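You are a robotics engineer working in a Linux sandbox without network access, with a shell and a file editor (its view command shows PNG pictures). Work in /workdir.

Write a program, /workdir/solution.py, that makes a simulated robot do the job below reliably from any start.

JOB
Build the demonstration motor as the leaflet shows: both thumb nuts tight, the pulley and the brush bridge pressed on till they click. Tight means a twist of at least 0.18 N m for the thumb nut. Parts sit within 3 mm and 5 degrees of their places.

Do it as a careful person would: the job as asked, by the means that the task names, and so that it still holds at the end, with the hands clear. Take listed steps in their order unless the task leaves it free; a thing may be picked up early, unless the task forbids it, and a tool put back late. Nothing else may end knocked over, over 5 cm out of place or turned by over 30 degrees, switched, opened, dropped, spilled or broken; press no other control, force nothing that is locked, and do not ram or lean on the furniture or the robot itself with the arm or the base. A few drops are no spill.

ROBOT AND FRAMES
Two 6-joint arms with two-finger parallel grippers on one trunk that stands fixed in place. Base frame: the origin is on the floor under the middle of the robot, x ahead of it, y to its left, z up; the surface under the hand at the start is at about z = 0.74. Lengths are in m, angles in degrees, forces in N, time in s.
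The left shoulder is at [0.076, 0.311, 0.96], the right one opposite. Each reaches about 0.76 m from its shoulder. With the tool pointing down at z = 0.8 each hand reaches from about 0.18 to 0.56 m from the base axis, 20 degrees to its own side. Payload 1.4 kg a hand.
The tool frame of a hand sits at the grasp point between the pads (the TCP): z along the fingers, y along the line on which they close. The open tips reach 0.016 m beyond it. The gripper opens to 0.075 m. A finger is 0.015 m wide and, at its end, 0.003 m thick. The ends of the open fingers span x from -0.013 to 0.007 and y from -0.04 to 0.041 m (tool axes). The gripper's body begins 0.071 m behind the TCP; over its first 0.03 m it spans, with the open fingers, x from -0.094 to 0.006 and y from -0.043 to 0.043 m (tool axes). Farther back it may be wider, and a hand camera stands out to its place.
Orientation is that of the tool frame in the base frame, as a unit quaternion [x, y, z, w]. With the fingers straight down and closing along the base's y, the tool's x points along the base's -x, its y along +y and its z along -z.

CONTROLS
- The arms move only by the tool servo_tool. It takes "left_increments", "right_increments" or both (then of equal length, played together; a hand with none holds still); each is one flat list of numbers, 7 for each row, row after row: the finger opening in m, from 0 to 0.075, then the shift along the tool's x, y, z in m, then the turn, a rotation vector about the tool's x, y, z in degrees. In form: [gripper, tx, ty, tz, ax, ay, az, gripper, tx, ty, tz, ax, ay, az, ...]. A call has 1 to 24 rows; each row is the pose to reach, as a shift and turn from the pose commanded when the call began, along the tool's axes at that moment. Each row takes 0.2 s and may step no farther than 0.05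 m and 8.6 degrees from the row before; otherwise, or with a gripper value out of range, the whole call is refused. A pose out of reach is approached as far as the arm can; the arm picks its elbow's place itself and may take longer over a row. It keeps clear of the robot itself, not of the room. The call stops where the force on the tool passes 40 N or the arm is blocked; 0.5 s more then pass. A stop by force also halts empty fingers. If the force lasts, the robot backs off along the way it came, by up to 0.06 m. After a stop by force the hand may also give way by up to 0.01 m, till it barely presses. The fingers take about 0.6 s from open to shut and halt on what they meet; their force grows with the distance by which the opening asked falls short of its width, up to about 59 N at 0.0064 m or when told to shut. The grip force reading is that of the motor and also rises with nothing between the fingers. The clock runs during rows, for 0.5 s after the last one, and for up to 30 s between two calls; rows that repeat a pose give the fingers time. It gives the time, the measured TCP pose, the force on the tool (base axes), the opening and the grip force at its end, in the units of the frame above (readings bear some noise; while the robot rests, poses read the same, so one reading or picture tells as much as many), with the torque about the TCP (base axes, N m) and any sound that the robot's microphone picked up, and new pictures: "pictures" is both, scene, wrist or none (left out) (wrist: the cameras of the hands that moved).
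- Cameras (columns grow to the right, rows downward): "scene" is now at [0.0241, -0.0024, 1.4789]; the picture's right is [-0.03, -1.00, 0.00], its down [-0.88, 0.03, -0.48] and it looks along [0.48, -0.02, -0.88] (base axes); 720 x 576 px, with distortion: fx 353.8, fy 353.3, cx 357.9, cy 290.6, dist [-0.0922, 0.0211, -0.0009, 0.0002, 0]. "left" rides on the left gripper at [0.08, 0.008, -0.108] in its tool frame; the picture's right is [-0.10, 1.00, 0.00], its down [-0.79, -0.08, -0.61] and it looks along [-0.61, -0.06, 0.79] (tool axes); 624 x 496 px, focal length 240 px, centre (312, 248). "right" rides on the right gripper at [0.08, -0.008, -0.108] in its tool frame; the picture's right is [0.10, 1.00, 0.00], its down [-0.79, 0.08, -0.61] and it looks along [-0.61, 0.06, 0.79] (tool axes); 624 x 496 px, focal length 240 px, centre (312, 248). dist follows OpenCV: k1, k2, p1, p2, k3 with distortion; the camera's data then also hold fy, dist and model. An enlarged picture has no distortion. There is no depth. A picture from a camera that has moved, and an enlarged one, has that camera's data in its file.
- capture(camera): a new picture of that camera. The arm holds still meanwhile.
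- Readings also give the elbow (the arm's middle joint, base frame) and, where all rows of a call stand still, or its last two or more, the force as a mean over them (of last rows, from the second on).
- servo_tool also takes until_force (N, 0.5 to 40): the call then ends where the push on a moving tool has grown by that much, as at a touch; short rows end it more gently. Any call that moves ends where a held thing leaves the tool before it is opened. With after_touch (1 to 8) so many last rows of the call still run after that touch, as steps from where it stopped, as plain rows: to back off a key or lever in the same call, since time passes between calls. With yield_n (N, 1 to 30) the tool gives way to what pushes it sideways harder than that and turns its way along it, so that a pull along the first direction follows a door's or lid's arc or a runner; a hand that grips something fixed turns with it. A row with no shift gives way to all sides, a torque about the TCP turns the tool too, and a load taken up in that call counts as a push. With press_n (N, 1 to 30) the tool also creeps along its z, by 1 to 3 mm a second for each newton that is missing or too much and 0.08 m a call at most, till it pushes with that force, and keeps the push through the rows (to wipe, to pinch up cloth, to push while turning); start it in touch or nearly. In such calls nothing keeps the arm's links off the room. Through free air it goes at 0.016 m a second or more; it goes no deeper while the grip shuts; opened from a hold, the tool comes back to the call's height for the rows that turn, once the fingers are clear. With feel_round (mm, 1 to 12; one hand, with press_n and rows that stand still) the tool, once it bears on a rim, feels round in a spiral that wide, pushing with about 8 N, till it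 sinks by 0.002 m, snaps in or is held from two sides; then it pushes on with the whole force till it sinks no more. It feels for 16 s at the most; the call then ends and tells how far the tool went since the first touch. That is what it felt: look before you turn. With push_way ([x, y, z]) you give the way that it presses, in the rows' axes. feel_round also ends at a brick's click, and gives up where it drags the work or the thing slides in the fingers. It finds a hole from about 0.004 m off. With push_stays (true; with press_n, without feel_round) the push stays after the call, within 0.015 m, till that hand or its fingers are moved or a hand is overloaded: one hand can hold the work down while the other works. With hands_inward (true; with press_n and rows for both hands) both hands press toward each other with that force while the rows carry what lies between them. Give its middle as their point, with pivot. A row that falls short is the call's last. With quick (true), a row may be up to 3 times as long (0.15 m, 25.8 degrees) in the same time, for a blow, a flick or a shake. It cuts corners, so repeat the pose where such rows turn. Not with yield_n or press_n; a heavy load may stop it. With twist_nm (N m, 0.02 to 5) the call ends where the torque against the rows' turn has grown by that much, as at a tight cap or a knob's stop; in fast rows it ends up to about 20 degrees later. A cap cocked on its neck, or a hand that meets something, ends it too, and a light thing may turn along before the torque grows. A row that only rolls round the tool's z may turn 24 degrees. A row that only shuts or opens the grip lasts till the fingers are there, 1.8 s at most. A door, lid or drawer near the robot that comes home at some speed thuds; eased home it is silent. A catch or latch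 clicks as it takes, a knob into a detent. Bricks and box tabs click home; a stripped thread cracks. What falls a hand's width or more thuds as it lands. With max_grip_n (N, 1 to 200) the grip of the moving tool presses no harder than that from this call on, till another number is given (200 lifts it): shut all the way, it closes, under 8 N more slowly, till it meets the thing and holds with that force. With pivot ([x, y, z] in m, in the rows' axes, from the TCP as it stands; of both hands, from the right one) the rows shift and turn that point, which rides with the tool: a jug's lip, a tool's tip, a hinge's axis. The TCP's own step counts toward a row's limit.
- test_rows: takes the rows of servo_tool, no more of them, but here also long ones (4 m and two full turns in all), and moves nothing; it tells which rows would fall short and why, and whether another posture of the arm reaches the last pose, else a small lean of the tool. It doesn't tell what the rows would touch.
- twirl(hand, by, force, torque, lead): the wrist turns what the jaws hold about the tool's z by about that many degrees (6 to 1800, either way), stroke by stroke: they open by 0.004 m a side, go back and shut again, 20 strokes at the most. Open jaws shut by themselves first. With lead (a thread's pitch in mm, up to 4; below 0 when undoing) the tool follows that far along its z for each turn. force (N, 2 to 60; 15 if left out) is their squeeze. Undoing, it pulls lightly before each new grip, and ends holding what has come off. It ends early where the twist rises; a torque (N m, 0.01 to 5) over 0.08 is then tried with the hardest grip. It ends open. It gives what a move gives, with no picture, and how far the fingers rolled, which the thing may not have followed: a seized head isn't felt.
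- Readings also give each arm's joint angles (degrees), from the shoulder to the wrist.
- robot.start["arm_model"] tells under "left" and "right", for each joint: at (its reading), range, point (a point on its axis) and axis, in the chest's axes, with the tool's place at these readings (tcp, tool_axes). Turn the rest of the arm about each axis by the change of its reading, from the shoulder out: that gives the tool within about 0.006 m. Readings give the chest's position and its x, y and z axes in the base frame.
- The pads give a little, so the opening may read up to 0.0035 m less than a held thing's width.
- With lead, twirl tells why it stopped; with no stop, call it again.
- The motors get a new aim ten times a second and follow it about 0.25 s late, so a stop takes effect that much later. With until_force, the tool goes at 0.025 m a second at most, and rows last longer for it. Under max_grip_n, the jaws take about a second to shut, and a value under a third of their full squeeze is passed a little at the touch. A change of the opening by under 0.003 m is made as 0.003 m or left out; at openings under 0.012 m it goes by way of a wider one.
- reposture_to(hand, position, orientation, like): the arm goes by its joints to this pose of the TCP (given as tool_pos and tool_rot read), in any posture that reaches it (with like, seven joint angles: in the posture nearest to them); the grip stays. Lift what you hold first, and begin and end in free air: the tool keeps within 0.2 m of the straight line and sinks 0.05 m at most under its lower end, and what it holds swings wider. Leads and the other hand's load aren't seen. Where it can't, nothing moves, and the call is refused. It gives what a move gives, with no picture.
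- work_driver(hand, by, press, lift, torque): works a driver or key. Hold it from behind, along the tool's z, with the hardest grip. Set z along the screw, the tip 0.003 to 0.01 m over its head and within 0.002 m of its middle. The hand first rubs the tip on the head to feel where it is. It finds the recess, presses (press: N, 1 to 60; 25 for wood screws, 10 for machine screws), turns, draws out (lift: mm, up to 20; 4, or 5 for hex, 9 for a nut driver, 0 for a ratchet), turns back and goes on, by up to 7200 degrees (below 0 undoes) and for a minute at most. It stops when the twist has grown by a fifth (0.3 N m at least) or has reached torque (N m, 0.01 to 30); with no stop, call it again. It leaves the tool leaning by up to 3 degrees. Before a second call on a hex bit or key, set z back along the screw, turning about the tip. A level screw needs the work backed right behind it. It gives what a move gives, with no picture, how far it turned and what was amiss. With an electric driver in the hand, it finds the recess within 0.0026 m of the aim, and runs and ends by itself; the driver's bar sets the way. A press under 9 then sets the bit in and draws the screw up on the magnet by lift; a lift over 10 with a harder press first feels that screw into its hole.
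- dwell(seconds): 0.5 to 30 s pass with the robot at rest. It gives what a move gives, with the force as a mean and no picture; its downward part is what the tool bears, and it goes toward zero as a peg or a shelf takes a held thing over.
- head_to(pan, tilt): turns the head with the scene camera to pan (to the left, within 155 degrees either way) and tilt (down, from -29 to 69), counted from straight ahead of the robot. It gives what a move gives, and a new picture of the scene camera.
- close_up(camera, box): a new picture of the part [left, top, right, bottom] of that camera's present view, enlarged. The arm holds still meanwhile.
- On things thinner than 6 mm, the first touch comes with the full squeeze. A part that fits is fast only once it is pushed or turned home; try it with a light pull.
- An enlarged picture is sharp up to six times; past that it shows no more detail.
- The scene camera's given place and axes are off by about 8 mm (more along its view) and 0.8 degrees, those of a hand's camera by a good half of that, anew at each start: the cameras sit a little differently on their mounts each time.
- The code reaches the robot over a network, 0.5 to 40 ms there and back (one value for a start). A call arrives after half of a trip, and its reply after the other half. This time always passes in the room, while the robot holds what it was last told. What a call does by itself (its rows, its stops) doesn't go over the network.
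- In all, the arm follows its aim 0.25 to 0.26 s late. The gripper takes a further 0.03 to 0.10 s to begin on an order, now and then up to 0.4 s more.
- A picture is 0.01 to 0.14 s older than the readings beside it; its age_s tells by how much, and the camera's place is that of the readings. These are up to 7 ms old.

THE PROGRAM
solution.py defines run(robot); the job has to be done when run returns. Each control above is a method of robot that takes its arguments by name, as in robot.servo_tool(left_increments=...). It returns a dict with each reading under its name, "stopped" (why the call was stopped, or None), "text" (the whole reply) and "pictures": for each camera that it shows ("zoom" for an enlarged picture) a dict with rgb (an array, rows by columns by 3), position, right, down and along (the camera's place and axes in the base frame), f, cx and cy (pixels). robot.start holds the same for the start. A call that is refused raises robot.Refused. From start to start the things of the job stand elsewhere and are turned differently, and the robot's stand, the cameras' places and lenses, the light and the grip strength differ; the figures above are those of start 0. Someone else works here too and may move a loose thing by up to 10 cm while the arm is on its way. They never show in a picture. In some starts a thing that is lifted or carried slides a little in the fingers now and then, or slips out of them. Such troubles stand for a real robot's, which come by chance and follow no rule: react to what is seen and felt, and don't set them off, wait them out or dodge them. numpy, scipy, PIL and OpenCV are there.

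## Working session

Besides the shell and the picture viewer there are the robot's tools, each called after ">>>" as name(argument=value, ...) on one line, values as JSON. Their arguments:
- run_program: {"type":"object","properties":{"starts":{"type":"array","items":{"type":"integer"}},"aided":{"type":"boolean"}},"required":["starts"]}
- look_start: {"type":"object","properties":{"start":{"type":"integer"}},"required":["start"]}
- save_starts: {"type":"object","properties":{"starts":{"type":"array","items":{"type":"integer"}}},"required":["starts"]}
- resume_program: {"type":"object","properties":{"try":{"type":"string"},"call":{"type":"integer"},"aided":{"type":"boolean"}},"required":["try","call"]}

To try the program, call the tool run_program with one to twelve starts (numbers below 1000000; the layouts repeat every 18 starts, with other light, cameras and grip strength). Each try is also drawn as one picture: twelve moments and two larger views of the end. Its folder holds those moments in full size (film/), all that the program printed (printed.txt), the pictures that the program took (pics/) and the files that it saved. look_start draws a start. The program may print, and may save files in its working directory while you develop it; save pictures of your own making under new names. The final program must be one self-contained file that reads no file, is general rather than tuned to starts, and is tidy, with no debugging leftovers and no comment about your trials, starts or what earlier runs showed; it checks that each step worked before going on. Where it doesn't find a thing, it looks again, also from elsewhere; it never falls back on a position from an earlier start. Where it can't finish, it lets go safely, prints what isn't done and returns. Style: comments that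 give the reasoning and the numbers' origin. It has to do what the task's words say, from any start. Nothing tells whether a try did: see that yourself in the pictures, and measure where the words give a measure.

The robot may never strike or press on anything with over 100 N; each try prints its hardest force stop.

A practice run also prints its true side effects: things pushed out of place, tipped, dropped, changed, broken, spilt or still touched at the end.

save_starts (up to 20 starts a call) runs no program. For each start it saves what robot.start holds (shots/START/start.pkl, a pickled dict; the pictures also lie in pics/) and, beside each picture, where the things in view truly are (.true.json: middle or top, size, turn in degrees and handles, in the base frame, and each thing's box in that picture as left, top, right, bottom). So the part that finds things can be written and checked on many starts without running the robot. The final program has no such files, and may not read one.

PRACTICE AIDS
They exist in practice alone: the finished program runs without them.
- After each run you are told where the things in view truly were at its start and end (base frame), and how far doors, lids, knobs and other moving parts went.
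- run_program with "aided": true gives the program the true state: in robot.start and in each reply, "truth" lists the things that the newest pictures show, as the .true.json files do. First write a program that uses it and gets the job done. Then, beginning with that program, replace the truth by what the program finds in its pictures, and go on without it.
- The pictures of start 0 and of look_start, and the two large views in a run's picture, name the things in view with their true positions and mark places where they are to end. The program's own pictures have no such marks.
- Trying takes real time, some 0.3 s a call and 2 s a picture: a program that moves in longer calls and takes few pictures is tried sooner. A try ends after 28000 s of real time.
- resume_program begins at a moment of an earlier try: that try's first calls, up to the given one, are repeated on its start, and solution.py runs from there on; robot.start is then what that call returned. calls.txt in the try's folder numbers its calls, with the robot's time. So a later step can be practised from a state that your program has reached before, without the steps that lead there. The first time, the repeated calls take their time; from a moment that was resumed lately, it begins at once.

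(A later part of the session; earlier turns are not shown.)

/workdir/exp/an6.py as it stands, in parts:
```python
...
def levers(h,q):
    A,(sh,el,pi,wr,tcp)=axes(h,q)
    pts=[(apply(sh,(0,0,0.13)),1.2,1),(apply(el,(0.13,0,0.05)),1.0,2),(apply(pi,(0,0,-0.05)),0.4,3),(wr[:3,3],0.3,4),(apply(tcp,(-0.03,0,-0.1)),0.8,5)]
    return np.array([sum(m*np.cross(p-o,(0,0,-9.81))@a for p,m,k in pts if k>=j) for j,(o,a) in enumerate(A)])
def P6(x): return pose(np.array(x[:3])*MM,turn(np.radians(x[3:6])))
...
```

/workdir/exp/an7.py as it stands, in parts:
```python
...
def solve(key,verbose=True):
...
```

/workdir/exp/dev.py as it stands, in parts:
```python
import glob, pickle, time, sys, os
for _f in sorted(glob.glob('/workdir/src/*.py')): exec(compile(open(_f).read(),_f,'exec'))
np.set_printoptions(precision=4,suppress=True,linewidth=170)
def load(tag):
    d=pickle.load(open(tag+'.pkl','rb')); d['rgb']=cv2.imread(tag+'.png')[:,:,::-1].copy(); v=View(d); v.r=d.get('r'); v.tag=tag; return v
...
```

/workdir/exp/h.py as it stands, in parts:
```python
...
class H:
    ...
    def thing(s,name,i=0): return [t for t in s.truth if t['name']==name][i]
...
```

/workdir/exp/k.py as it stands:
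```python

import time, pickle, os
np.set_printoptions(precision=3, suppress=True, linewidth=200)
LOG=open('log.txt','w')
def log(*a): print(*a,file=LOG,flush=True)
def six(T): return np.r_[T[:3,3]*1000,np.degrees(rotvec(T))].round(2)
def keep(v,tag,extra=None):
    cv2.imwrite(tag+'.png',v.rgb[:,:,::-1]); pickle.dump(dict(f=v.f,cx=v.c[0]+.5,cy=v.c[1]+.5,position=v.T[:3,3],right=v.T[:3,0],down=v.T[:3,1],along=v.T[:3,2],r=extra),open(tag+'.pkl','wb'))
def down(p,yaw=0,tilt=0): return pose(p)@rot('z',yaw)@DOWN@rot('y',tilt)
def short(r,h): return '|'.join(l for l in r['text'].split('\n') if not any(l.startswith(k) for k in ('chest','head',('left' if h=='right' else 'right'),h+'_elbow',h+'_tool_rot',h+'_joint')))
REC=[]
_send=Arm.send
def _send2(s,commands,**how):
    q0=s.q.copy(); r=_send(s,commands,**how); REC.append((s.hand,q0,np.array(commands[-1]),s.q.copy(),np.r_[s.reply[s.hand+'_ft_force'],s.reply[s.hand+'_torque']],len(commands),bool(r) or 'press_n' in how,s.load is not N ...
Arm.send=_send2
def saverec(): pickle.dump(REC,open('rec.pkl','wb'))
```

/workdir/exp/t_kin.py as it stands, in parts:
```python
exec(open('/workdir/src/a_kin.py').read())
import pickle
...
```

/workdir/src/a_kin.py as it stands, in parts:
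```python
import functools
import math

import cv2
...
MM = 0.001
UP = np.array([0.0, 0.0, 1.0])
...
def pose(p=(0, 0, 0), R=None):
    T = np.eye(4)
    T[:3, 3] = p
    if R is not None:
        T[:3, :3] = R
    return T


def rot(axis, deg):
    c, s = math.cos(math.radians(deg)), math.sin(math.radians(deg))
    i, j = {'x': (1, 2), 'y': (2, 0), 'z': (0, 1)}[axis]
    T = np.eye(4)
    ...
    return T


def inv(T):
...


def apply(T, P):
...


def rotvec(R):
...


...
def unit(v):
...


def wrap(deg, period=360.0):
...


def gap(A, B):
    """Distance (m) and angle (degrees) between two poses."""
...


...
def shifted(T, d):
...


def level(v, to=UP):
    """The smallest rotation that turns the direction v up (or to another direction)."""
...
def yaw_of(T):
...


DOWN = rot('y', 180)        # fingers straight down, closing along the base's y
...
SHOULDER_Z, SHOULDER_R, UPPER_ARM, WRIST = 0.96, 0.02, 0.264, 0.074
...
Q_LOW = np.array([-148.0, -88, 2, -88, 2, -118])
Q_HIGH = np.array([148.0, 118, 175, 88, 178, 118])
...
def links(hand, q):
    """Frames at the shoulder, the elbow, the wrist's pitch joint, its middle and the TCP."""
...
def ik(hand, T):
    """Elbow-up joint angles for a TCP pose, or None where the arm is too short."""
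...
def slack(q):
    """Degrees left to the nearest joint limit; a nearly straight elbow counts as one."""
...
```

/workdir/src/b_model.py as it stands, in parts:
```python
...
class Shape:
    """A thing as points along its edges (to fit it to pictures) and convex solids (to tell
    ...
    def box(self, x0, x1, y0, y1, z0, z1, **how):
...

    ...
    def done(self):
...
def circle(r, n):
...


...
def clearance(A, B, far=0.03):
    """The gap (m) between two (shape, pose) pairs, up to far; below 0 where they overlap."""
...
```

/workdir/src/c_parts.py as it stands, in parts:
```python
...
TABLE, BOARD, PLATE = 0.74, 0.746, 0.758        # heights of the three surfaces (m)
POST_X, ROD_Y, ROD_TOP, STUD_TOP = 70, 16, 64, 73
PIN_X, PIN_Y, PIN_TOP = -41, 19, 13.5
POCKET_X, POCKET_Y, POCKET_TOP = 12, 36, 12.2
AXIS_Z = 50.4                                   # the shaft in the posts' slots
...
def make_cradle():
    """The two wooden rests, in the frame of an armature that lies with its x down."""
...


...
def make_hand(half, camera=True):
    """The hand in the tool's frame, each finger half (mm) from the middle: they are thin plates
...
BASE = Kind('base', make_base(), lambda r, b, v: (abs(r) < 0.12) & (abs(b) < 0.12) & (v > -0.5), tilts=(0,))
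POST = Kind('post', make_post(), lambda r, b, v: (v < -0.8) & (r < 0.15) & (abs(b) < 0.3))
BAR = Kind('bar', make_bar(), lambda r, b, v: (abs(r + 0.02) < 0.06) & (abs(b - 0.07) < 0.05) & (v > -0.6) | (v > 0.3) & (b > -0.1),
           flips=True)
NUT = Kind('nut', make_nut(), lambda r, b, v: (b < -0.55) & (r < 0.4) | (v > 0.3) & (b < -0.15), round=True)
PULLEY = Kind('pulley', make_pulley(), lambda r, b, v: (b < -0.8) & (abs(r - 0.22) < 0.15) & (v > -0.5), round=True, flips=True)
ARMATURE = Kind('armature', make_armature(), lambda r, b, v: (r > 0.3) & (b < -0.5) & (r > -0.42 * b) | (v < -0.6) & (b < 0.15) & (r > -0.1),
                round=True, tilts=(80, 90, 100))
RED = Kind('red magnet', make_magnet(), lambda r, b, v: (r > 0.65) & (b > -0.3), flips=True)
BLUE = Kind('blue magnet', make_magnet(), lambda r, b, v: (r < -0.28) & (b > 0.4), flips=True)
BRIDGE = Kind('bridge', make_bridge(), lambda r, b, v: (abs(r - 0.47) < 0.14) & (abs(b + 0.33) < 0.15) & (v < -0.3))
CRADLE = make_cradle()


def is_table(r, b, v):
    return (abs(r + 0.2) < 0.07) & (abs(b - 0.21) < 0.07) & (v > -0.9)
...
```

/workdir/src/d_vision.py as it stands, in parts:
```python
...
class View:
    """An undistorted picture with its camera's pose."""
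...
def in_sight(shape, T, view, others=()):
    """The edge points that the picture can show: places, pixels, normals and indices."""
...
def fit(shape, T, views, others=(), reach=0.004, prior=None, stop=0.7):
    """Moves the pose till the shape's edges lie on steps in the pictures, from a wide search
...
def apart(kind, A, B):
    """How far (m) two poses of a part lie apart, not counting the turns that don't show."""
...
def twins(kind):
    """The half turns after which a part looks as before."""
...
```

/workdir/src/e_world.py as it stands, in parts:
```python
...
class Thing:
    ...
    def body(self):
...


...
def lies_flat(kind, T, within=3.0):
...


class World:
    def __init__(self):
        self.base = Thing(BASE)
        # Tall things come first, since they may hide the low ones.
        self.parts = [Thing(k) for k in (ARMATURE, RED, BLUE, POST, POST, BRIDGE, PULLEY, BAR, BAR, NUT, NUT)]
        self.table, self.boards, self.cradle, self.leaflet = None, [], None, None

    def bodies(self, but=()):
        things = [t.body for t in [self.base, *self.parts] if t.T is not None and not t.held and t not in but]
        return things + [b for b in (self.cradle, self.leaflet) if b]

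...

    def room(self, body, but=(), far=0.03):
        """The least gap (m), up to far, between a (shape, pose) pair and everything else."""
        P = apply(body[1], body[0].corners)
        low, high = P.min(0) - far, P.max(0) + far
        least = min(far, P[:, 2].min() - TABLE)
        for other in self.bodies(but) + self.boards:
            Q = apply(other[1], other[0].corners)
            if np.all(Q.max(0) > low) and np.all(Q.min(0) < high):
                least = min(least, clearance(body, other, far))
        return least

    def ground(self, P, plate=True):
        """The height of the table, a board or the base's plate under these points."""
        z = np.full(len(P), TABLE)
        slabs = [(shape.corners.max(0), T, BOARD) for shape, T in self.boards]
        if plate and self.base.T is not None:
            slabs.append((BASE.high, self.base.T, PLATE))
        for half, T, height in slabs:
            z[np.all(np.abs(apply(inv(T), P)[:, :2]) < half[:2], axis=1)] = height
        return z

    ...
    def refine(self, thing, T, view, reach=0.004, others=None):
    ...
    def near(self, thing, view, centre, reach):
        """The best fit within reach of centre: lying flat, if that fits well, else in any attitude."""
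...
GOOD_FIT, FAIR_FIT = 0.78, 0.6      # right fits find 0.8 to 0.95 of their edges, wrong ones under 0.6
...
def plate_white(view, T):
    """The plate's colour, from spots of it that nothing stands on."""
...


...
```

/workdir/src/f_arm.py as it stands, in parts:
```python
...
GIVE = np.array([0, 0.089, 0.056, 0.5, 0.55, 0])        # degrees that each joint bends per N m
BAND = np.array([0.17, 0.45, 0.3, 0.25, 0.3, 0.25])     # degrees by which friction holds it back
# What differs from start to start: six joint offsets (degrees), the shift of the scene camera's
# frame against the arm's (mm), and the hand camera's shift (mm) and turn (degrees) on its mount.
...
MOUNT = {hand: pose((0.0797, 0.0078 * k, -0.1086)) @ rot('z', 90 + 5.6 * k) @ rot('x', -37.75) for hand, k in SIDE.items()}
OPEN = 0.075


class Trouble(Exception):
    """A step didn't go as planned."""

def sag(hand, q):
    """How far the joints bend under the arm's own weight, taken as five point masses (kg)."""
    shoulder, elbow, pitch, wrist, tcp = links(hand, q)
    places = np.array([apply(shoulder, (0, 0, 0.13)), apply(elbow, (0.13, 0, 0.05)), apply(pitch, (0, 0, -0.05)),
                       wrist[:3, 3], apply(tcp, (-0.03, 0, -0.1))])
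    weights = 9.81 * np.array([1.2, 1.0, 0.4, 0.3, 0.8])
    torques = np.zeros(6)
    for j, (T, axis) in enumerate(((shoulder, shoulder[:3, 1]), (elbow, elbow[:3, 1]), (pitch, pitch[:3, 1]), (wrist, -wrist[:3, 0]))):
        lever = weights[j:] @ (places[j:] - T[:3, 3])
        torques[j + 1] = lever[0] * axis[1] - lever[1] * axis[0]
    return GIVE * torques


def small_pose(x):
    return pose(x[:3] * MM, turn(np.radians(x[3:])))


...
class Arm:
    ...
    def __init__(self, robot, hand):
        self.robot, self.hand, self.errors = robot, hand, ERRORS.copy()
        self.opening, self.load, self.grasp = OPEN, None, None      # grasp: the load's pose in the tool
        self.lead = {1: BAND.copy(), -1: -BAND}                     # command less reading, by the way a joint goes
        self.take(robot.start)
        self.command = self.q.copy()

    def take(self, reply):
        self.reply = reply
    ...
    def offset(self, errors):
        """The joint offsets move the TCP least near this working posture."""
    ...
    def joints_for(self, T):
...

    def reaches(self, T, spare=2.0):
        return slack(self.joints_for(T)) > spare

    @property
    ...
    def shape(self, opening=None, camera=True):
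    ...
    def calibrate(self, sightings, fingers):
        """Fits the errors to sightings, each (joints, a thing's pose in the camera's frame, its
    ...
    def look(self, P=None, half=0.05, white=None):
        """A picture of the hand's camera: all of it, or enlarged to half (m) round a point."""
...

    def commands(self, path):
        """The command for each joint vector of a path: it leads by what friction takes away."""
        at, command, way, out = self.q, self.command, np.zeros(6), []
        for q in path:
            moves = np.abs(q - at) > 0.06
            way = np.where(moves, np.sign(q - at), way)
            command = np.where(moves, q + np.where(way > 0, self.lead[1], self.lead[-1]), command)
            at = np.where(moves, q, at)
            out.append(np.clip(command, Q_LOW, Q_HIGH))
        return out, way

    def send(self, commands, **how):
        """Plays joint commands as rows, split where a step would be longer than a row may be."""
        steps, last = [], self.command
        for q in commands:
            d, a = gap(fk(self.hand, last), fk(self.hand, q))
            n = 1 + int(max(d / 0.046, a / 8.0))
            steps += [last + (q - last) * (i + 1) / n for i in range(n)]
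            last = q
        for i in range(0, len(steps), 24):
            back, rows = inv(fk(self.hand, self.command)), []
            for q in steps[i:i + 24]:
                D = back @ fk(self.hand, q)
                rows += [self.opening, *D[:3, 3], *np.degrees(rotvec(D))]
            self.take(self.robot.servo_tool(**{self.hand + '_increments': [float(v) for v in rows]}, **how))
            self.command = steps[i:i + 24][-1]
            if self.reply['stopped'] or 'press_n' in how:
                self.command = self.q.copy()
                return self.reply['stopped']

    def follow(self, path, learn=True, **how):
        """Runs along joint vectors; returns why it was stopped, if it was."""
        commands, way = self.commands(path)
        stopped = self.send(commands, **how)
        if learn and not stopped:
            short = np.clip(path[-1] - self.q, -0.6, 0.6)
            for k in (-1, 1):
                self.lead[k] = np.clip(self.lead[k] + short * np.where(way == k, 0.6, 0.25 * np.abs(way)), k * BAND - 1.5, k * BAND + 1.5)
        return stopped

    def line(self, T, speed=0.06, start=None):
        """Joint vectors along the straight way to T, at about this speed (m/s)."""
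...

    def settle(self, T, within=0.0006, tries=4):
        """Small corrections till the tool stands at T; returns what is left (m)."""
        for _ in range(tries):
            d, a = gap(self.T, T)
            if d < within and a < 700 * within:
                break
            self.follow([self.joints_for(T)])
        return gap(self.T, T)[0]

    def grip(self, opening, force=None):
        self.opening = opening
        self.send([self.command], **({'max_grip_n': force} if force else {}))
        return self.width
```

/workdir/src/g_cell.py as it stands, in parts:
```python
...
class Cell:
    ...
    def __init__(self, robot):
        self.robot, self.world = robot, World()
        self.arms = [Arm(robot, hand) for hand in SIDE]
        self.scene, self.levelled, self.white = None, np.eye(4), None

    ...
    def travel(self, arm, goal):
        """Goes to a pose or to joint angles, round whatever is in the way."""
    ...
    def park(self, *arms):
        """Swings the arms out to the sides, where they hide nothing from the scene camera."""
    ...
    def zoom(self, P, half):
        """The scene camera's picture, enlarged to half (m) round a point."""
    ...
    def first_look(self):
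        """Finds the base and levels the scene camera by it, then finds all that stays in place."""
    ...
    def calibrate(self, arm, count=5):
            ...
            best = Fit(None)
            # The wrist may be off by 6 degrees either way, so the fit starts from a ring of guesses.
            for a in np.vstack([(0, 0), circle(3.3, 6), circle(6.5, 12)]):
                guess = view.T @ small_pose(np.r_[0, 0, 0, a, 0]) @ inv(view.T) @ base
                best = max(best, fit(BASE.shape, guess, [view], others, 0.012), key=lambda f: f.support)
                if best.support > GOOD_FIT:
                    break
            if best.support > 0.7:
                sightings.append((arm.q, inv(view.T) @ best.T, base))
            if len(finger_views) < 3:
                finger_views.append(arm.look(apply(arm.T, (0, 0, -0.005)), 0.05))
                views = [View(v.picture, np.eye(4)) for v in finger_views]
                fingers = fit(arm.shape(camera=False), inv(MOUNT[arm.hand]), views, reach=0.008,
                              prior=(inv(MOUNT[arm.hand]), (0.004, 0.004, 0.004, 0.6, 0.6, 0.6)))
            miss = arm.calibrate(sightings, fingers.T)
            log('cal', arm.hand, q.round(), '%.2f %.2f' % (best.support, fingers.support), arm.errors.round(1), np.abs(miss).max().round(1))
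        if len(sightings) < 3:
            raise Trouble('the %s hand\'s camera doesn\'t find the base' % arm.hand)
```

```bash
cd /workdir && python3 - <<'E'
p='/workdir/src/f_arm.py'; s=open(p).read()
s=s.replace("""# What differs from""","""STIFF = np.array([80, 80, 80, 10, 10, 10])              # N m that each motor pulls per radian off its aim
# What differs from""")
a=s.index("def sag("); b=s.index("def small_pose")
s=s[:a]+'''def joint_axes(frames):
    """A point on each joint's axis, and its direction."""
    shoulder, elbow, pitch, wrist, _ = frames
    return (np.array([apply(shoulder, (-SHOULDER_R, 0, 0))] + [T[:3, 3] for T in (shoulder, elbow, pitch, wrist, wrist)]),
            np.array([UP, shoulder[:3, 1], elbow[:3, 1], pitch[:3, 1], -wrist[:3, 0], -wrist[:3, 2]]))


def jacobian(hand, q, point=(0, 0, 0)):
    """How a point of the tool shifts (m) and turns (radians) for a radian of each joint."""
    frames = links(hand, q)
    places, axes = joint_axes(frames)
    return np.vstack([np.cross(axes, apply(frames[-1], point) - places).T, axes.T])


def sag(hand, q):
    """How far the joints bend under the arm's own weight, taken as five point masses (kg)."""
    shoulder, elbow, pitch, wrist, tcp = frames = links(hand, q)
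    masses = np.array([apply(shoulder, (0, 0, 0.13)), apply(elbow, (0.13, 0, 0.05)), apply(pitch, (0, 0, -0.05)),
                       wrist[:3, 3], apply(tcp, (-0.03, 0, -0.1))])
    places, axes = joint_axes(frames)
    borne = 9.81 * np.triu(np.tile([1.2, 1.0, 0.4, 0.3, 0.8], (6, 1)), -1)
    lever = borne @ masses - borne.sum(1, keepdims=True) * places
    return GIVE * (lever[:, 0] * axes[:, 1] - lever[:, 1] * axes[:, 0])


'''+s[b:]
a=s.index("    def commands(self"); b=s.index("    def send(")
s=s[:a]+'''    def strain(self, q, push=None, bear=1.0):
        """How far the command must lead for the hand to bear that share of its load's weight and
        to push: with a force (N) and a torque (N m) in the base's axes, at the load or the pads."""
        wrench, point = np.zeros(6), PADS
        if self.load:
            wrench[2], point = 9.81 * self.load.kind.mass * bear, apply(self.grasp, self.load.kind.middle)
        if push is not None:
            wrench[:len(push)] += push
        return np.degrees(wrench @ jacobian(self.hand, q, point) / STIFF)

    def commands(self, path, push, bear):
        """The command for each joint vector of a path: it leads by what friction takes away."""
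        at, way, aim, out = self.q, np.zeros(6), self.command - self.strained, []
        before, after = self.strained - self.strain(self.q, push, bear), 0
        for i, q in enumerate(path):
            moves = np.abs(q - at) > 0.06
            way = np.where(moves, np.sign(q - at), way)
            aim = np.where(moves, q + np.where(way > 0, self.lead[1], self.lead[-1]), aim)
            at = np.where(moves, q, at)
            after = self.strain(q, push, bear) + before * max(0.0, 1 - (i + 1) / min(3, len(path)))
            out.append(np.clip(aim + after, Q_LOW, Q_HIGH))
        self.strained = after
        return out, way

'''+s[b:]
s=s.replace("""                self.command = self.q.copy()
                return""","""                self.command, self.strained = self.q.copy(), np.zeros(6)
                return""")
s=s.replace("""        self.command = self.q.copy()

""","""        self.command, self.strained = self.q.copy(), np.zeros(6)

""")
s=s.replace('''    def follow(self, path, learn=True, **how):
        """Runs along joint vectors; returns why it was stopped, if it was."""
        commands, way = self.commands(path)''','''    def follow(self, path, learn=True, push=None, bear=1.0, **how):
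        """Runs along joint vectors; returns why it was stopped, if it was. learn: the way ends in
        free air, so what it falls short by tells how far the commands must lead."""
        commands, way = self.commands(path, push, bear)''')
a=s.index("    def settle("); b=s.index("    def grip(")
s=s[:a]+'''    def move(self, T, speed=0.06, **how):
        path = self.line(T, speed)
        return self.follow(path + path[-1:], **how)

    def miss(self, T, point, loose):
        """What is wrong with the tool's pose, in units of what matters: 0.5 mm at a point of it,
        five times that along the loose direction, and 0.5 degrees."""
        weigh = np.eye(6) / np.r_[[0.0005] * 3, [math.radians(0.5)] * 3]
        weigh[:3, :3] -= 0.8 * np.outer(loose, loose) / 0.0005
        now = self.T
        return weigh @ np.r_[apply(T, point) - apply(now, point), rotvec(T @ inv(now))], weigh

    def settle(self, T, point=(0, 0, 0), loose=UP, within=1.5, tries=4):
        """Small corrections toward T. A joint that moves at all lands about 0.1 degrees off, so
        only those are moved that are worth it."""
        for _ in range(tries):
            miss, weigh = self.miss(T, point, loose)
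            if np.linalg.norm(miss) < within:
                break
            J, best = weigh @ jacobian(self.hand, self.q, point) * np.pi / 180, (np.inf, None)
            for moved in itertools.product((0, 1), repeat=6):
                step = np.linalg.solve((J * moved).T @ (J * moved) + 0.3 * np.eye(6), (J * moved).T @ miss)
                left = np.sum((miss - J @ step) ** 2) + 0.01 * np.sum((J * moved) ** 2)
                best = min(best, (left, step), key=lambda b: b[0])
            if np.abs(best[1]).max() <= 0.06:
                break
            self.follow([self.q + best[1]] * 2)
        return np.linalg.norm(self.miss(T, point, loose)[0])

'''+s[b:]
s=s.replace("OPEN = 0.075\n","OPEN = 0.075\nPADS = np.array([0, 0, 0.008])                          # the middle of the fingertips' pads\n")
open(p,'w').write(s)
p='/workdir/src/a_kin.py'; s=open(p).read()
s=s.replace("import functools\n","import functools\nimport itertools\n"); open(p,'w').write(s)
p='/workdir/src/c_parts.py'; s=open(p).read()
s=s.replace("CRADLE = make_cradle()\n",'''CRADLE = make_cradle()
for kind, mass in ((POST, 0.06), (BAR, 0.03), (NUT, 0.03), (PULLEY, 0.03), (ARMATURE, 0.25), (RED, 0.2), (BLUE, 0.2), (BRIDGE, 0.05)):
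    kind.mass = mass
''')
open(p,'w').write(s)
E
cat > src/h_grasp.py <<'E'


# ---------------------------------------------------------------- choosing grips

class Hold:
    """A way to grip a part: the tool's pose in the part's frame, the width between the pads, and
    a cost for how insecure it is."""

    def __init__(self, G, width, cost, lean):
        self.G, self.width, self.cost, self.lean = G, width, cost, lean


def make_holds(*faces):
    """faces: (closing axis, width, heights of the pads' middle, cost), in mm. The fingers come from
    every side in steps of 15 degrees, and may stop a little short to keep their tips off the table."""
    return [Hold(pose((0, 0, z * MM)) @ rot('z', 90 * (axis == 'x')) @ DOWN @ rot('y', lean) @ pose(-PADS - (0, 0, short * MM)),
                 width * MM, cost + 0.02 * short ** 2, lean)
            for axis, width, heights, cost in faces for z in heights for lean in range(-165, 181, 15) for short in (0, 2, 4, 6)]


MAGNET_HOLDS = make_holds(('x', 50, (52, 35), 0), ('y', 20, (52, 35), 0))
HOLDS = {POST: make_holds(('y', 52, (38, 27), 0), ('x', 18, (38, 27), 0.2)),
         BAR: make_holds(('y', 52, (8,), 0.2), ('x', 18, (8,), 0)),
         NUT: make_holds(('y', 25.6, (11,), 0)),
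         PULLEY: make_holds(('y', 34, (7.5,), 0)),
         ARMATURE: make_holds(('y', 44.4, (12,), 0)),
         RED: MAGNET_HOLDS, BLUE: MAGNET_HOLDS,
         BRIDGE: make_holds(('y', 52, (66, 45), 0), ('x', 16, (73,), 0.5))}


def turns(kind):
    """The turns after which a part does its job as before. A magnet keeps its letter up."""
    flips = twins(kind)[::2] if kind in (BAR, PULLEY) else [np.eye(4)]
    return np.array([F @ rot('z', a) for F in flips for a in range(0, 360, 15 if kind.round else 180)])


def aligned(kind, T, like):
    """Of the poses that look like T, the nearest to another."""
    T = min((T @ S for S in twins(kind)), key=lambda S: gap(S, like)[1] if not kind.round else -S[:3, 2] @ like[:3, 2])
    return pose(T[:3, 3], level(like[:3, 2], T[:3, 2]) @ like[:3, :3]) if kind.round else T


def squared(kind, T):
    """A round part's pose, turned about its axis till its y is level."""
    across = np.cross(UP, T[:3, 2])
    if not kind.round or np.linalg.norm(across) < 0.05:
        return T
    return pose(T[:3, 3], np.array([np.cross(unit(across), T[:3, 2]), unit(across), T[:3, 2]]).T)


def way_out(G):
    """Upward, as nearly as the open fingers can leave a thing."""
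    return unit(UP - G[2, 1] * G[:3, 1])


class Grip:
    """A hold at a place: the tool's pose there, how wide the fingers may open, and a score."""

    def __init__(self, hold, T, opening, score):
        self.hold, self.T, self.opening, self.score = hold, T, opening, score


class Site:
    """Tells which holds an arm can take or let go of on a part at one pose. stations: the shifts
    that it must be able to make from there with the part."""

    def __init__(self, cell, arm, part, T, stations=(0.05 * UP,), holds=None):
        self.cell, self.arm, self.part, self.T, self.stations = cell, arm, part, squared(part.kind, T), stations
        holds = holds or HOLDS[part.kind]
        poses = (self.T @ turns(part.kind))[None] @ np.array([hold.G for hold in holds])[:, None]
        tips = make_hand(15).corners
        ground = cell.world.ground(apply(self.T, [part.kind.middle]), plate=False)[0]
        fine = (poses[..., 2, 2] < -0.25) & (np.abs(poses[..., 2, 1]) < 0.75)
        fine[fine] = (poses[fine][:, 2, :3] @ tips.T).min(1) + poses[fine][:, 2, 3] > min(ground, apply(self.T, part.kind.shape.corners)[:, 2].min()) + 0.0012
        self.poses = {hold: P[ok] for hold, P, ok in zip(holds, poses, fine) if ok.any()}
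        self.reached, self.grips = {}, {}

    def bound(self, hold):
        """The best score that a hold could get here if nothing were in the way."""
        if hold not in self.reached:
            rated = []
            for G in self.poses.get(hold, ()):
                spare = self.arm.spare(G)
                spare = min([spare] + [self.arm.spare(shifted(G, d)) for d in self.stations if spare > 3])
                if spare > 3:
                    rated.append((min(spare, 20) / 15 + 1.5 * (-G[2, 2] - 1) - 3 * G[2, 1] ** 2, G))
            self.reached[hold] = sorted(rated, key=lambda r: -r[0])
        return self.reached[hold][0][0] if self.reached[hold] else -np.inf

    def grip(self, hold):
        if hold not in self.grips:
            self.bound(hold)
            best = None
            for score, G in self.reached[hold]:
                if best is None or score > best.score:
                    found = self.rate(hold, G, score)
                    best = found if found and (best is None or found.score > best.score) else best
            self.grips[hold] = best
        return self.grips[hold]

    def rate(self, hold, G, score=0.0):
        best = None
        for play in (0.016, 0.008):
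            opening = min(OPEN, hold.width + play)
            room = clearance((self.arm.shape(opening), G), (self.part.kind.shape, self.T), 0.004) + 0.005
            for out in (0, 0.015, 0.03, 0.05):
                if room > 0.002:
                    room = min(room, self.cell.world.room((self.arm.shape(opening), shifted(G, out * way_out(G))), [self.part], 0.008, 0.007))
            rated = score - 3 * (1 - min(room, 0.008) / 0.008) ** 2 - 40 * (0.016 - play)
            if room > 0.002 and (best is None or rated > best.score):
                best = Grip(hold, G, opening, rated)
            if room >= 0.007:
                break
        return best


def best_transfer(*sites):
    """The hold that does best at all these sites: its score and its grip at each, or None."""
    holds = [hold for hold in sites[0].poses if all(hold in site.poses for site in sites)]
    for site in sites:
        holds = [hold for hold in holds if site.bound(hold) > -np.inf]
    best = None
    for bound, hold in sorted(((sum(site.bound(h) for site in sites) - h.cost, h) for h in holds), key=lambda b: -b[0]):
        if best and bound <= best[0] + 0.05:
            break
        if all(site.grip(hold) for site in sites):
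            grips = [site.grip(hold) for site in sites]
            score = sum(grip.score for grip in grips) - hold.cost
            best = (score, *grips) if best is None or score > best[0] else best
    return best
E
python3 - <<'E'
p='/workdir/src/f_arm.py'; s=open(p).read()
s=s.replace('''    def reaches(self, T, spare=2.0):
        return slack(self.joints_for(T)) > spare
''','''    def spare(self, T):
        """About how many degrees the joints have left at this pose."""
        q = ik(self.hand, shifted(T, -self.offset(self.errors)))
        return -90.0 if q is None else slack(q - self.errors[:6])

    def reaches(self, T, spare=2.0):
        return self.spare(T) > spare
''')
open(p,'w').write(s)
p='/workdir/src/e_world.py'; s=open(p).read()
a=s.index("    def room(self"); b=s.index("    def ground(")
s=s[:a]+'''    def room(self, body, but=(), far=0.03, graze=0.0):
        """The least gap (m), up to far, between a (shape, pose) pair and everything else. The
        table and the boards count as graze lower, since a fingertip may brush them."""
        P = apply(body[1], body[0].corners)
        low, high = P.min(0) - far, P.max(0) + far
        least = min(far, P[:, 2].min() - TABLE + graze)
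        for other in self.bodies(but) + [(shape, shifted(T, -graze * UP)) for shape, T in self.boards]:
            Q = apply(other[1], other[0].corners)
            if np.all(Q.max(0) > low) and np.all(Q.min(0) < high):
                least = min(least, clearance(body, other, far))
        return least

    def move_base(self, T):
        self.base.T = pose((*T[:2, 3], PLATE)) @ rot('z', yaw_of(T))
        for part in self.parts:
            if part.seat:
                part.T = self.base.T @ part.seat.T

'''+s[b:]
open(p,'w').write(s)
E
cat > src/i_job.py <<'E'


# ---------------------------------------------------------------- the job

class Seat:
    """A part's place on the base (mm). It comes in against the direction out: entry is how far
    from its place it first meets the base, and clear how far it is free of everything."""

    def __init__(self, name, kind, place, entry, clear, R=np.eye(4), out=UP):
        self.name, self.kind, self.T = name, kind, pose(np.array(place) * MM) @ R
        self.entry, self.clear, self.out = entry * MM, clear * MM, np.array(out, float)


ALONG = rot('y', 90)
ENDS = (('commutator', -POST_X), ('pulley', POST_X))
# In the leaflet's order.
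SEATS = ([Seat('post at the %s end' % end, POST, (x, 0, 0), STUD_TOP, 92) for end, x in ENDS]
         + [Seat('armature', ARMATURE, (0, 0, AXIS_Z), 8, 48, ALONG)]
         + [Seat('bar at the %s end' % end, BAR, (x, 0, 54), STUD_TOP - 54, 38) for end, x in ENDS]
         + [Seat('thumb nut at the %s end' % end, NUT, (x, ROD_Y, 66), STUD_TOP - 66, 32) for end, x in ENDS]
         + [Seat('pulley', PULLEY, (86.7, 0, AXIS_Z), 13.3, 32, ALONG, (1, 0, 0)),
            Seat('red magnet', RED, (POCKET_X, -POCKET_Y, 0), POCKET_TOP, 92),
            Seat('blue magnet', BLUE, (POCKET_X, POCKET_Y, 0), POCKET_TOP, 92),
            Seat('brush bridge', BRIDGE, (PIN_X, 0, 0), PIN_TOP, 95)])


class Handler(Cell):
    """Takes parts up, sees how they lie in the hand and sets them down."""

    def seat_site(self, arm, part, seat, base=None, holds=None):
        base = self.world.base.T if base is None else base
        holds = holds or [h for h in HOLDS[part.kind] if part.kind is not NUT or h.lean == 0]
        return Site(self, arm, part, base @ seat.T, (base[:3, :3] @ seat.out * seat.clear,), holds)

    def sight(self, arm, part):
        """Fits a part on the table in the hand camera's picture; returns its pose or None."""
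        kind, world = part.kind, self.world
        view = arm.look(part.middle, kind.radius + 0.025, arm.white)
        world.extra = [(arm.shape(camera=False), arm.T)]
        found = world.refine(part, part.T, view)
        if found.support < GOOD_FIT or not lies_flat(kind, found.T):
            found = max(found, world.near(part, view, part.middle, 0.015), key=lambda f: f.support)
        world.extra = []
        note('sight', view, [(kind.shape, found.T)], kind.name, '%.2f' % found.support, six(found.T @ inv(aligned(kind, part.T, found.T)))[3:], ((apply(found.T, kind.middle) - part.middle) / MM).round(1))
        return found.T if found.support > FAIR_FIT else None

    def pick(self, arm, part, grip):
        kind, world = part.kind, self.world
        if abs(arm.opening - grip.opening) > 0.002:
            arm.grip(grip.opening)
        self.travel(arm, shifted(grip.T, 0.05 * way_out(grip.T)))
        T = self.sight(arm, part)
        if T is None:
            part.T = None
            raise Trouble('the %s is not where it was' % kind.name)
        like = grip.T @ inv(grip.hold.G)
        moved = apart(kind, T, like)
        part.T, T = T, aligned(kind, T, like)
        G = T @ grip.hold.G
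        if kind.round and abs(T[2, 2]) < 0.9:
            G = min((S @ grip.hold.G for S in squared(kind, T) @ turns(kind)), key=lambda S: gap(S, G)[1])
        if moved > 0.003 and not (moved < 0.012 and Site(self, arm, part, T).rate(grip.hold, G)):
            raise Trouble('the %s lies otherwise than it seemed' % kind.name)
        tips = apply(G, arm.shape().corners)
        G = shifted(G, UP * max(0.0, (world.ground(tips, plate=False) + 0.0012 - tips[:, 2]).max()))
        arm.move(shifted(G, 0.018 * way_out(G)), 0.08)
        arm.settle(shifted(G, 0.018 * way_out(G)), within=3)
        arm.move(G, 0.04)
        arm.settle(G, loose=G[:3, 1], within=2.5, tries=2)
        if gap(arm.T, G)[0] > 0.005:
            arm.move(shifted(G, 0.05 * way_out(G)))
            raise Trouble('the fingers met something beside the %s' % kind.name)
        width = arm.grip(0.0)
        log('pick', arm.hand, kind.name, 'lean', grip.hold.lean, 'w %.1f/%.1f' % (width / MM, grip.hold.width / MM), six(inv(G) @ arm.T))
        if abs(width - grip.hold.width) > 0.005:
            arm.grip(grip.opening)
            arm.move(shifted(G, 0.05 * way_out(G)))
            raise Trouble('the fingers missed the %s' % kind.name)
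        grasp = inv(arm.T) @ G @ inv(grip.hold.G)
        # Closing centres the part and squares it to the pads.
        across = grasp[:3, :3] @ grip.hold.G[:3, 1]
        middle = apply(grasp @ grip.hold.G, PADS)
        arm.grasp = pose(middle * (1, 0, 1), level(across, (0, 1, 0))) @ pose(-middle) @ grasp
        arm.load, arm.hold, part.held = part, grip.hold, True
        arm.move(shifted(arm.T, 0.05 * UP), learn=False)
        log('lift', arm.force, (arm.q - arm.command + arm.strained).round(2), arm.reply['stopped'])
        self.inspect(arm)

    def inspect(self, arm, view=None):
        """Measures how the load lies in the fingers, since it may have slid."""
        kind = arm.load.kind
        if arm.width < arm.hold.width - 0.006:
            raise Trouble('the %s slipped out of the fingers' % kind.name)
        view = view or arm.look(apply(arm.T @ arm.grasp, kind.middle), kind.radius + 0.008)
        view, hand = View(view.picture, arm.mount, arm.white), [(arm.shape(camera=False), np.eye(4))]
        found = fit(kind.shape, arm.grasp, [view], hand, 0.003, (arm.grasp, (0.003, 0.0004, 0.003, 1.0, 6, 1.0)))
        note('held', view, [(kind.shape, found.T)] + hand, kind.name, '%.2f' % found.support, six(pose(apply(found.T, kind.middle) - apply(arm.grasp, kind.middle), (found.T @ inv(arm.grasp))[:3, :3])))
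        arm.grasp = found.T

    def release(self, arm, opening, out=None):
        """Opens the fingers on a part that rests, and draws them off it."""
        part = arm.load
        part.T, part.held = arm.T @ arm.grasp, False
        arm.follow([arm.q], learn=False, bear=0)
        arm.load = None
        arm.grip(opening)
        T = arm.T
        arm.move(shifted(T, way_out(T) * 0.045 if out is None else out), learn=False)

    def set_down(self, arm, grip):
        part, T = arm.load, grip.T @ inv(grip.hold.G)
        self.travel(arm, shifted(T, 0.035 * UP) @ inv(arm.grasp))
        self.inspect(arm)
        G = T @ inv(arm.grasp)
        arm.move(shifted(G, 0.008 * UP))
        arm.settle(shifted(G, 0.008 * UP), within=3)
        arm.move(shifted(G, -0.002 * UP), 0.03, learn=False, bear=0)
        log('down', six(inv(T) @ arm.T @ arm.grasp))
        self.release(arm, grip.opening)
        part.T = T

    def base_seen(self, arm, views):
        """The base's pose as this arm's camera tells it."""
        world = self.world
        others = world.bodies([world.base]) + [(arm.shape(camera=False), arm.T)]
        others += [(arm.load.kind.shape, arm.T @ arm.grasp)] if arm.load else []
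        found = fit(BASE.shape, world.base.T, views, others, 0.005, (world.base.T, (0.004, 0.004, 0.002, 0.6, 0.6, 2)))
        note('base', views[0], [(BASE.shape, found.T)] + others[-2:], '%.2f' % found.support, found.count, six(inv(world.base.T) @ found.T))
        return found.T

    def line_up(self, arm, seat, grip, back, rounds=3):
        """Brings the load to this far (m) before its seat, judged by pictures that show both."""
        kind = arm.load.kind
        turned = inv(self.world.base.T) @ grip.T @ inv(grip.hold.G)
        for i in range(rounds):
            self.inspect(arm)
            base = self.base_seen(arm, [arm.look(apply(self.world.base.T, seat.T[:3, 3]), 0.11)])
            out = base[:3, :3] @ seat.out
            G = base @ turned @ inv(arm.grasp)
            nose = apply(inv(G), apply(base, seat.T[:3, 3]))
            miss = np.linalg.norm(arm.miss(shifted(G, back * out), nose, out)[0])
            log('line', kind.name, '%.1f' % miss, six(inv(base @ turned) @ arm.T @ arm.grasp))
            if miss < 2:
                break
            if miss > 8:
                arm.move(shifted(G, back * out), 0.05)
            left = arm.settle(shifted(G, back * out), nose, out)
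            log('left %.1f' % left)
        return G, out
E
python3 - <<'E'
p='/workdir/src/e_world.py'; s=open(p).read()
s=s.replace("self.table, self.boards, self.cradle, self.leaflet = None, [], None, None","self.table, self.boards, self.cradle, self.leaflet = None, [], None, None\n        self.extra = []                                 # the hand, while its camera's picture is searched")
s=s.replace("return things + [b for b in (self.cradle, self.leaflet) if b]","return things + [b for b in (self.cradle, self.leaflet) if b] + self.extra")
open(p,'w').write(s)
p='/workdir/src/g_cell.py'; s=open(p).read()
s=s.replace("""                sightings.append((arm.q, inv(view.T) @ best.T, base))
""","""                sightings.append((arm.q, inv(view.T) @ best.T, base))
                arm.white = plate_white(view, best.T)
""")
s=s.replace("        self.robot, self.world = robot, World()","        self.robot, self.world = robot, World()")
open(p,'w').write(s)
p='/workdir/src/f_arm.py'; s=open(p).read()
s=s.replace("        self.lead = {","        self.hold, self.white = None, None\n        self.lead = {")
open(p,'w').write(s)
E
cat >> exp/k.py <<'E'
NOTE=[0]
def note(tag,view,things,*a):
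    NOTE[0]+=1; name='n%03d_%s'%(NOTE[0],tag); log(name,*a); keep(view,name,dict(things=[T for _,T in things],white=view.white,name=a[0]))
    im=np.ascontiguousarray((255*(view.rgb[:,:,::-1]/255.)**0.7).astype(np.uint8))
    for sh,T in things[:1]:
        if T is not None:
            for u in in_sight(sh,T,view,things[1:])[1]: cv2.circle(im,tuple(int(x) for x in u*16),14,(0,255,0),-1,cv2.LINE_AA,4)
    cv2.imwrite(name+'.jpg',im)
class Counted:
    def __init__(s,robot): s.r=robot; s.start=robot.start; s.n=0; s.Refused=robot.Refused
    def __getattr__(s,k):
        def f(**a):
            s.n+=1; return getattr(s.r,k)(**a)
        return f
def checkpoint(c,tag):
    w=c.world; S=dict(levelled=c.levelled,white=c.white,scene=c.scene,table=w.table,boards=[(b.high,T) for b,T in w.boards],cradle=w.cradle and w.cradle[1],leaflet=w.leaflet and (w.leaflet[0].__dict__,w.leaflet[1]),base=w.base.T,
      parts=[(p.T,p.seat and SEATS.index(p.seat)) for p in w.parts],arms=[dict(errors=a.errors,opening=a.opening,lead=a.lead,command=a.command,strained=a.strained,white=a.white) for a in c.arms])
    pickle.dump(S,open(f'cp_{tag}.pkl','wb')); log('CHECKPOINT',tag,'call',c.robot.n); saverec()
def restore(c,path):
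    S=pickle.load(open(path,'rb')); w=c.world; c.levelled,c.white,c.scene,w.table,w.base.T=S['levelled'],S['white'],S['scene'],S['table'],S['base']
    for h,T in S['boards']: b=Shape(10); b.box(-h[0]/MM,h[0]/MM,-h[1]/MM,h[1]/MM,0,6); w.boards.append((b.done(),T))
    if S['cradle'] is not None: w.cradle=CRADLE,S['cradle']
    if S['leaflet']: b=Shape(); b.__dict__=S['leaflet'][0]; w.leaflet=b,S['leaflet'][1]
    for p,(T,i) in zip(w.parts,S['parts']): p.T=T; p.seat=None if i is None else SEATS[i]
    for a,d in zip(c.arms,S['arms']): a.__dict__.update(d)
E
cat > exp/x.py <<'E'
def drag(c,N):
    arm=c.arms[1]; B=c.world.base.T; opts=[]
    for yaw in (0,180):
        for tilt in range(-40,21,5):
            G=B@pose((0.012,0,0.003))@rot('z',yaw)@DOWN@rot('y',tilt)@pose((0,0,-0.016))
            if arm.reaches(G,5) and arm.reaches(shifted(G,(0,0,0.08)),3) and arm.reaches(N@inv(B)@G,5): opts.append((min(c.room(arm,G,0.066),0.002)-abs(tilt+10)*1e-5,yaw,tilt,G))
    _,yaw,tilt,G=max(opts,key=lambda o:o[0])
    arm.grip(0.066); c.travel(arm,shifted(G,(0,0,0.08))); arm.move(shifted(G,(0,0,0.02))); arm.settle(shifted(G,(0,0,0.02)))
    arm.move(G,0.03); arm.grip(0.0); rel=inv(B)@arm.T
    for k in range(14):
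        now=arm.T@inv(rel); d=(N-now)[:3,3]*(1,1,0); a=wrap(yaw_of(N)-yaw_of(now)); size=np.hypot(np.linalg.norm(d),0.09*np.radians(a))
        log('drag',k,d*1000,round(a,1),six(now)[2],np.degrees(np.arccos(now[2,2])).round(1),arm.force)
        if size<0.005: break
        t=min(1,0.02/size); goal=pose((*(now[:2,3]+t*d[:2]),PLATE))@rot('z',yaw_of(now)+t*a)
        f=4.5
        arm.move(goal@rel,0.04,learn=False,push=np.r_[f*d[:2]/size,5,0,0,f*0.09*0.09*np.radians(a)/size])
    arm.follow([arm.q]*2,learn=False); now=arm.T@inv(rel); arm.grip(0.066); c.world.move_base(now); arm.move(shifted(arm.T,(0,0,0.08)),learn=False); c.park(arm)
    v=c.zoom(now[:3,3],0.15); F=fit(BASE.shape,c.world.base.T,[v],reach=0.01); log('dragged',F.support,six(inv(c.world.base.T)@F.T)); c.world.move_base(F.T)
def take(c,seat):
    best=None; t=time.process_time()
    for part in c.world.parts:
        if part.kind is seat.kind and not part.seat:
            for arm in c.arms:
                b=best_transfer(Site(c,arm,part,part.T),c.seat_site(arm,part,seat))
                if b and (best is None or b[0]>best[0][0]): best=b,arm,part
    (score,g0,g1),arm,part=best; log('PLAN',seat.name,arm.hand,'%.2f'%score,g0.hold.lean,g0.hold.width,g0.opening,g1.opening,'cpu %.1f'%(time.process_time()-t))
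    for a in c.arms:
        if a is not arm: c.park(a)
    c.pick(arm,part,g0); out=c.world.base.T[:3,:3]@seat.out
    c.travel(arm,shifted(g1.T@inv(g1.hold.G),seat.clear*out)@inv(arm.grasp))
    c.line_up(arm,seat,g1,seat.entry+0.005,1); G,out=c.line_up(arm,seat,g1,seat.entry+0.004)
    return arm,part,g1,G,out
def rep(arm,G,tag): log(tag,((arm.T-G)[:3,3]*1000).round(1),np.degrees(rotvec(arm.T@inv(G))).round(1),'F',arm.force,arm.reply[arm.hand+'_torque'],arm.width,arm.reply['stopped'],[l for l in arm.reply['text'].split('\n') if not l.startswith(('left','right','chest','head','time'))])
def simple(c,seat):
    arm,part,g,G,out=take(c,seat)
    for d in np.r_[np.arange(seat.entry-0.006,0.002,-0.012),-0.002]:
        arm.move(shifted(G,d*out),0.03,learn=False,bear=1.0*(d>0)); rep(arm,G,'in %.0f'%(d*1000))
    c.inspect(arm); c.release(arm,g.opening); part.seat=seat; c.world.move_base(c.world.base.T); keep(arm.look(),'after_%d'%SEATS.index(seat))
E
cat > exp/e9.py <<'E'
def run(robot):
    c=Handler(Counted(robot)); c.first_look()
    for arm in c.arms: c.calibrate(arm,4); c.park(arm)
    checkpoint(c,'cal'); B=c.world.base.T
    drag(c,pose((0.34,B[1,3],PLATE))@rot('z',yaw_of(B))); checkpoint(c,'drag')
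    for i in range(5): simple(c,SEATS[i]); checkpoint(c,str(i))
    c.park()
E
./mk.sh exp/x.py exp/e9.py; sed -i 's/^for _f in sorted/log=note=lambda *a:None\nfor _f in sorted/' exp/dev.py; python3 - <<'E'
exec(open('/workdir/exp/dev.py').read())
q=np.array([30,20,100,40,70,20.]); print(sag('right',q))
exec(open('/workdir/exp/an6.py').read().split("def axes")[1].split("def P6")[0].join(["def axes",""])); print(levers('right',q)*GIVE)
E
```

```text
[ 0.      0.7171  0.2979  0.203   0.1102 -0.    ]
[ 0.      0.7171  0.2979  0.203   0.1102 -0.    ]
```

>>> run_program(starts=[0,4])

```text
start 0: the program ran to its end; ended at 315 s after 234 calls; force stops 0; side effects: none; picture: runs/012_start0/film.png
truly, at the start (base frame, m): motor base middle [0.413, -0.038, 0.785], turned 25.0 degrees; bearing post middle [0.325, 0.225, 0.773], turned 40.0 degrees; bearing bar middle [0.572, 0.262, 0.752], turned 141.0 degrees; bearing post middle [0.532, 0.169, 0.773], turned 141.0 degrees; bearing bar middle [0.453, 0.199, 0.752], turned -51.0 degrees; armature middle [0.327, -0.321, 0.776], turned 1.0 degrees; red magnet middle [0.403, -0.223, 0.781], turned -59.0 degrees; blue magnet middle [0.392, -0.351, 0.781], turned 8.0 degrees; thumb nut middle [0.457, 0.347, 0.753], turned 64.0 degrees; thumb nut middle [0.381, 0.19, 0.753], turned -25.0 degrees; pulley middle [0.566, -0.208, 0.747], turned 11.0 degrees; brush bridge middle [0.528, -0.424, 0.752], turned -51.0 degrees; armature board middle [0.397, -0.32, 0.759], turned -89.0 degrees; bearing board middle [0.443, 0.26, 0.743], turned -93.0 degrees
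truly, at the end (base frame, m): motor base middle [0.36, -0.035, 0.785], turned 24.0 degrees; bearing post middle [0.297, -0.064, 0.785], turned -156.0 degrees; bearing bar middle [0.425, -0.009, 0.828], turned -157.0 degrees; bearing post middle [0.424, -0.006, 0.785], turned -158.0 degrees; bearing bar middle [0.296, -0.064, 0.825], turned 23.0 degrees; armature middle [0.365, -0.033, 0.814], turned -68.0 degrees; red magnet middle [0.403, -0.223, 0.781], turned -59.0 degrees; blue magnet middle [0.392, -0.351, 0.781], turned 8.0 degrees; thumb nut middle [0.457, 0.347, 0.753], turned 64.0 degrees; thumb nut middle [0.381, 0.19, 0.753], turned -25.0 degrees; pulley middle [0.566, -0.208, 0.747], turned 11.0 degrees; brush bridge middle [0.528, -0.424, 0.752], turned -51.0 degrees; armature board middle [0.397, -0.32, 0.759], turned -89.0 degrees; bearing board middle [0.443, 0.26, 0.743], turned -93.0 degrees

start 4: the program ran to its end; ended at 300 s after 230 calls; force stops 0; side effects: none; picture: runs/012_start4/film.png
truly, at the start (base frame, m): motor base middle [0.443, -0.008, 0.785], turned 167.0 degrees; bearing post middle [0.463, 0.153, 0.773], turned -97.0 degrees; bearing bar middle [0.554, 0.348, 0.751], turned -151.0 degrees; bearing post middle [0.38, 0.148, 0.773], turned -41.0 degrees; bearing bar middle [0.456, 0.311, 0.752], turned -71.0 degrees; armature middle [0.321, -0.326, 0.776], turned 11.0 degrees; red magnet middle [0.456, -0.204, 0.781], turned 145.0 degrees; blue magnet middle [0.58, -0.347, 0.75], turned -100.0 degrees; thumb nut middle [0.286, 0.157, 0.747], turned -146.0 degrees; thumb nut middle [0.291, 0.254, 0.75], turned 149.0 degrees; pulley middle [0.428, -0.418, 0.753], turned -65.0 degrees; brush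 bridge middle [0.402, -0.311, 0.754], turned 91.0 degrees; bearing board middle [0.43, 0.245, 0.743], turned -90.0 degrees; armature board middle [0.39, -0.313, 0.759], turned -79.0 degrees
truly, at the end (base frame, m): motor base middle [0.362, -0.011, 0.785], turned 168.0 degrees; bearing post middle [0.43, -0.026, 0.785], turned -12.0 degrees; bearing bar middle [0.431, -0.026, 0.825], turned 168.0 degrees; bearing post middle [0.293, 0.003, 0.785], turned -12.0 degrees; bearing bar middle [0.293, 0.004, 0.818], turned -12.0 degrees; armature middle [0.356, -0.01, 0.811], turned -14.0 degrees; red magnet middle [0.456, -0.204, 0.781], turned 145.0 degrees; blue magnet middle [0.58, -0.347, 0.75], turned -100.0 degrees; thumb nut middle [0.286, 0.157, 0.747], turned -146.0 degrees; thumb nut middle [0.291, 0.254, 0.75], turned 149.0 degrees; pulley middle [0.428, -0.418, 0.753], turned -65.0 degrees; brush bridge middle [0.402, -0.311, 0.754], turned 39.0 degrees; armature board middle [0.39, -0.313, 0.759], turned -79.0 degrees; bearing board middle [0.43, 0.245, 0.743], turned -90.0 degrees
```

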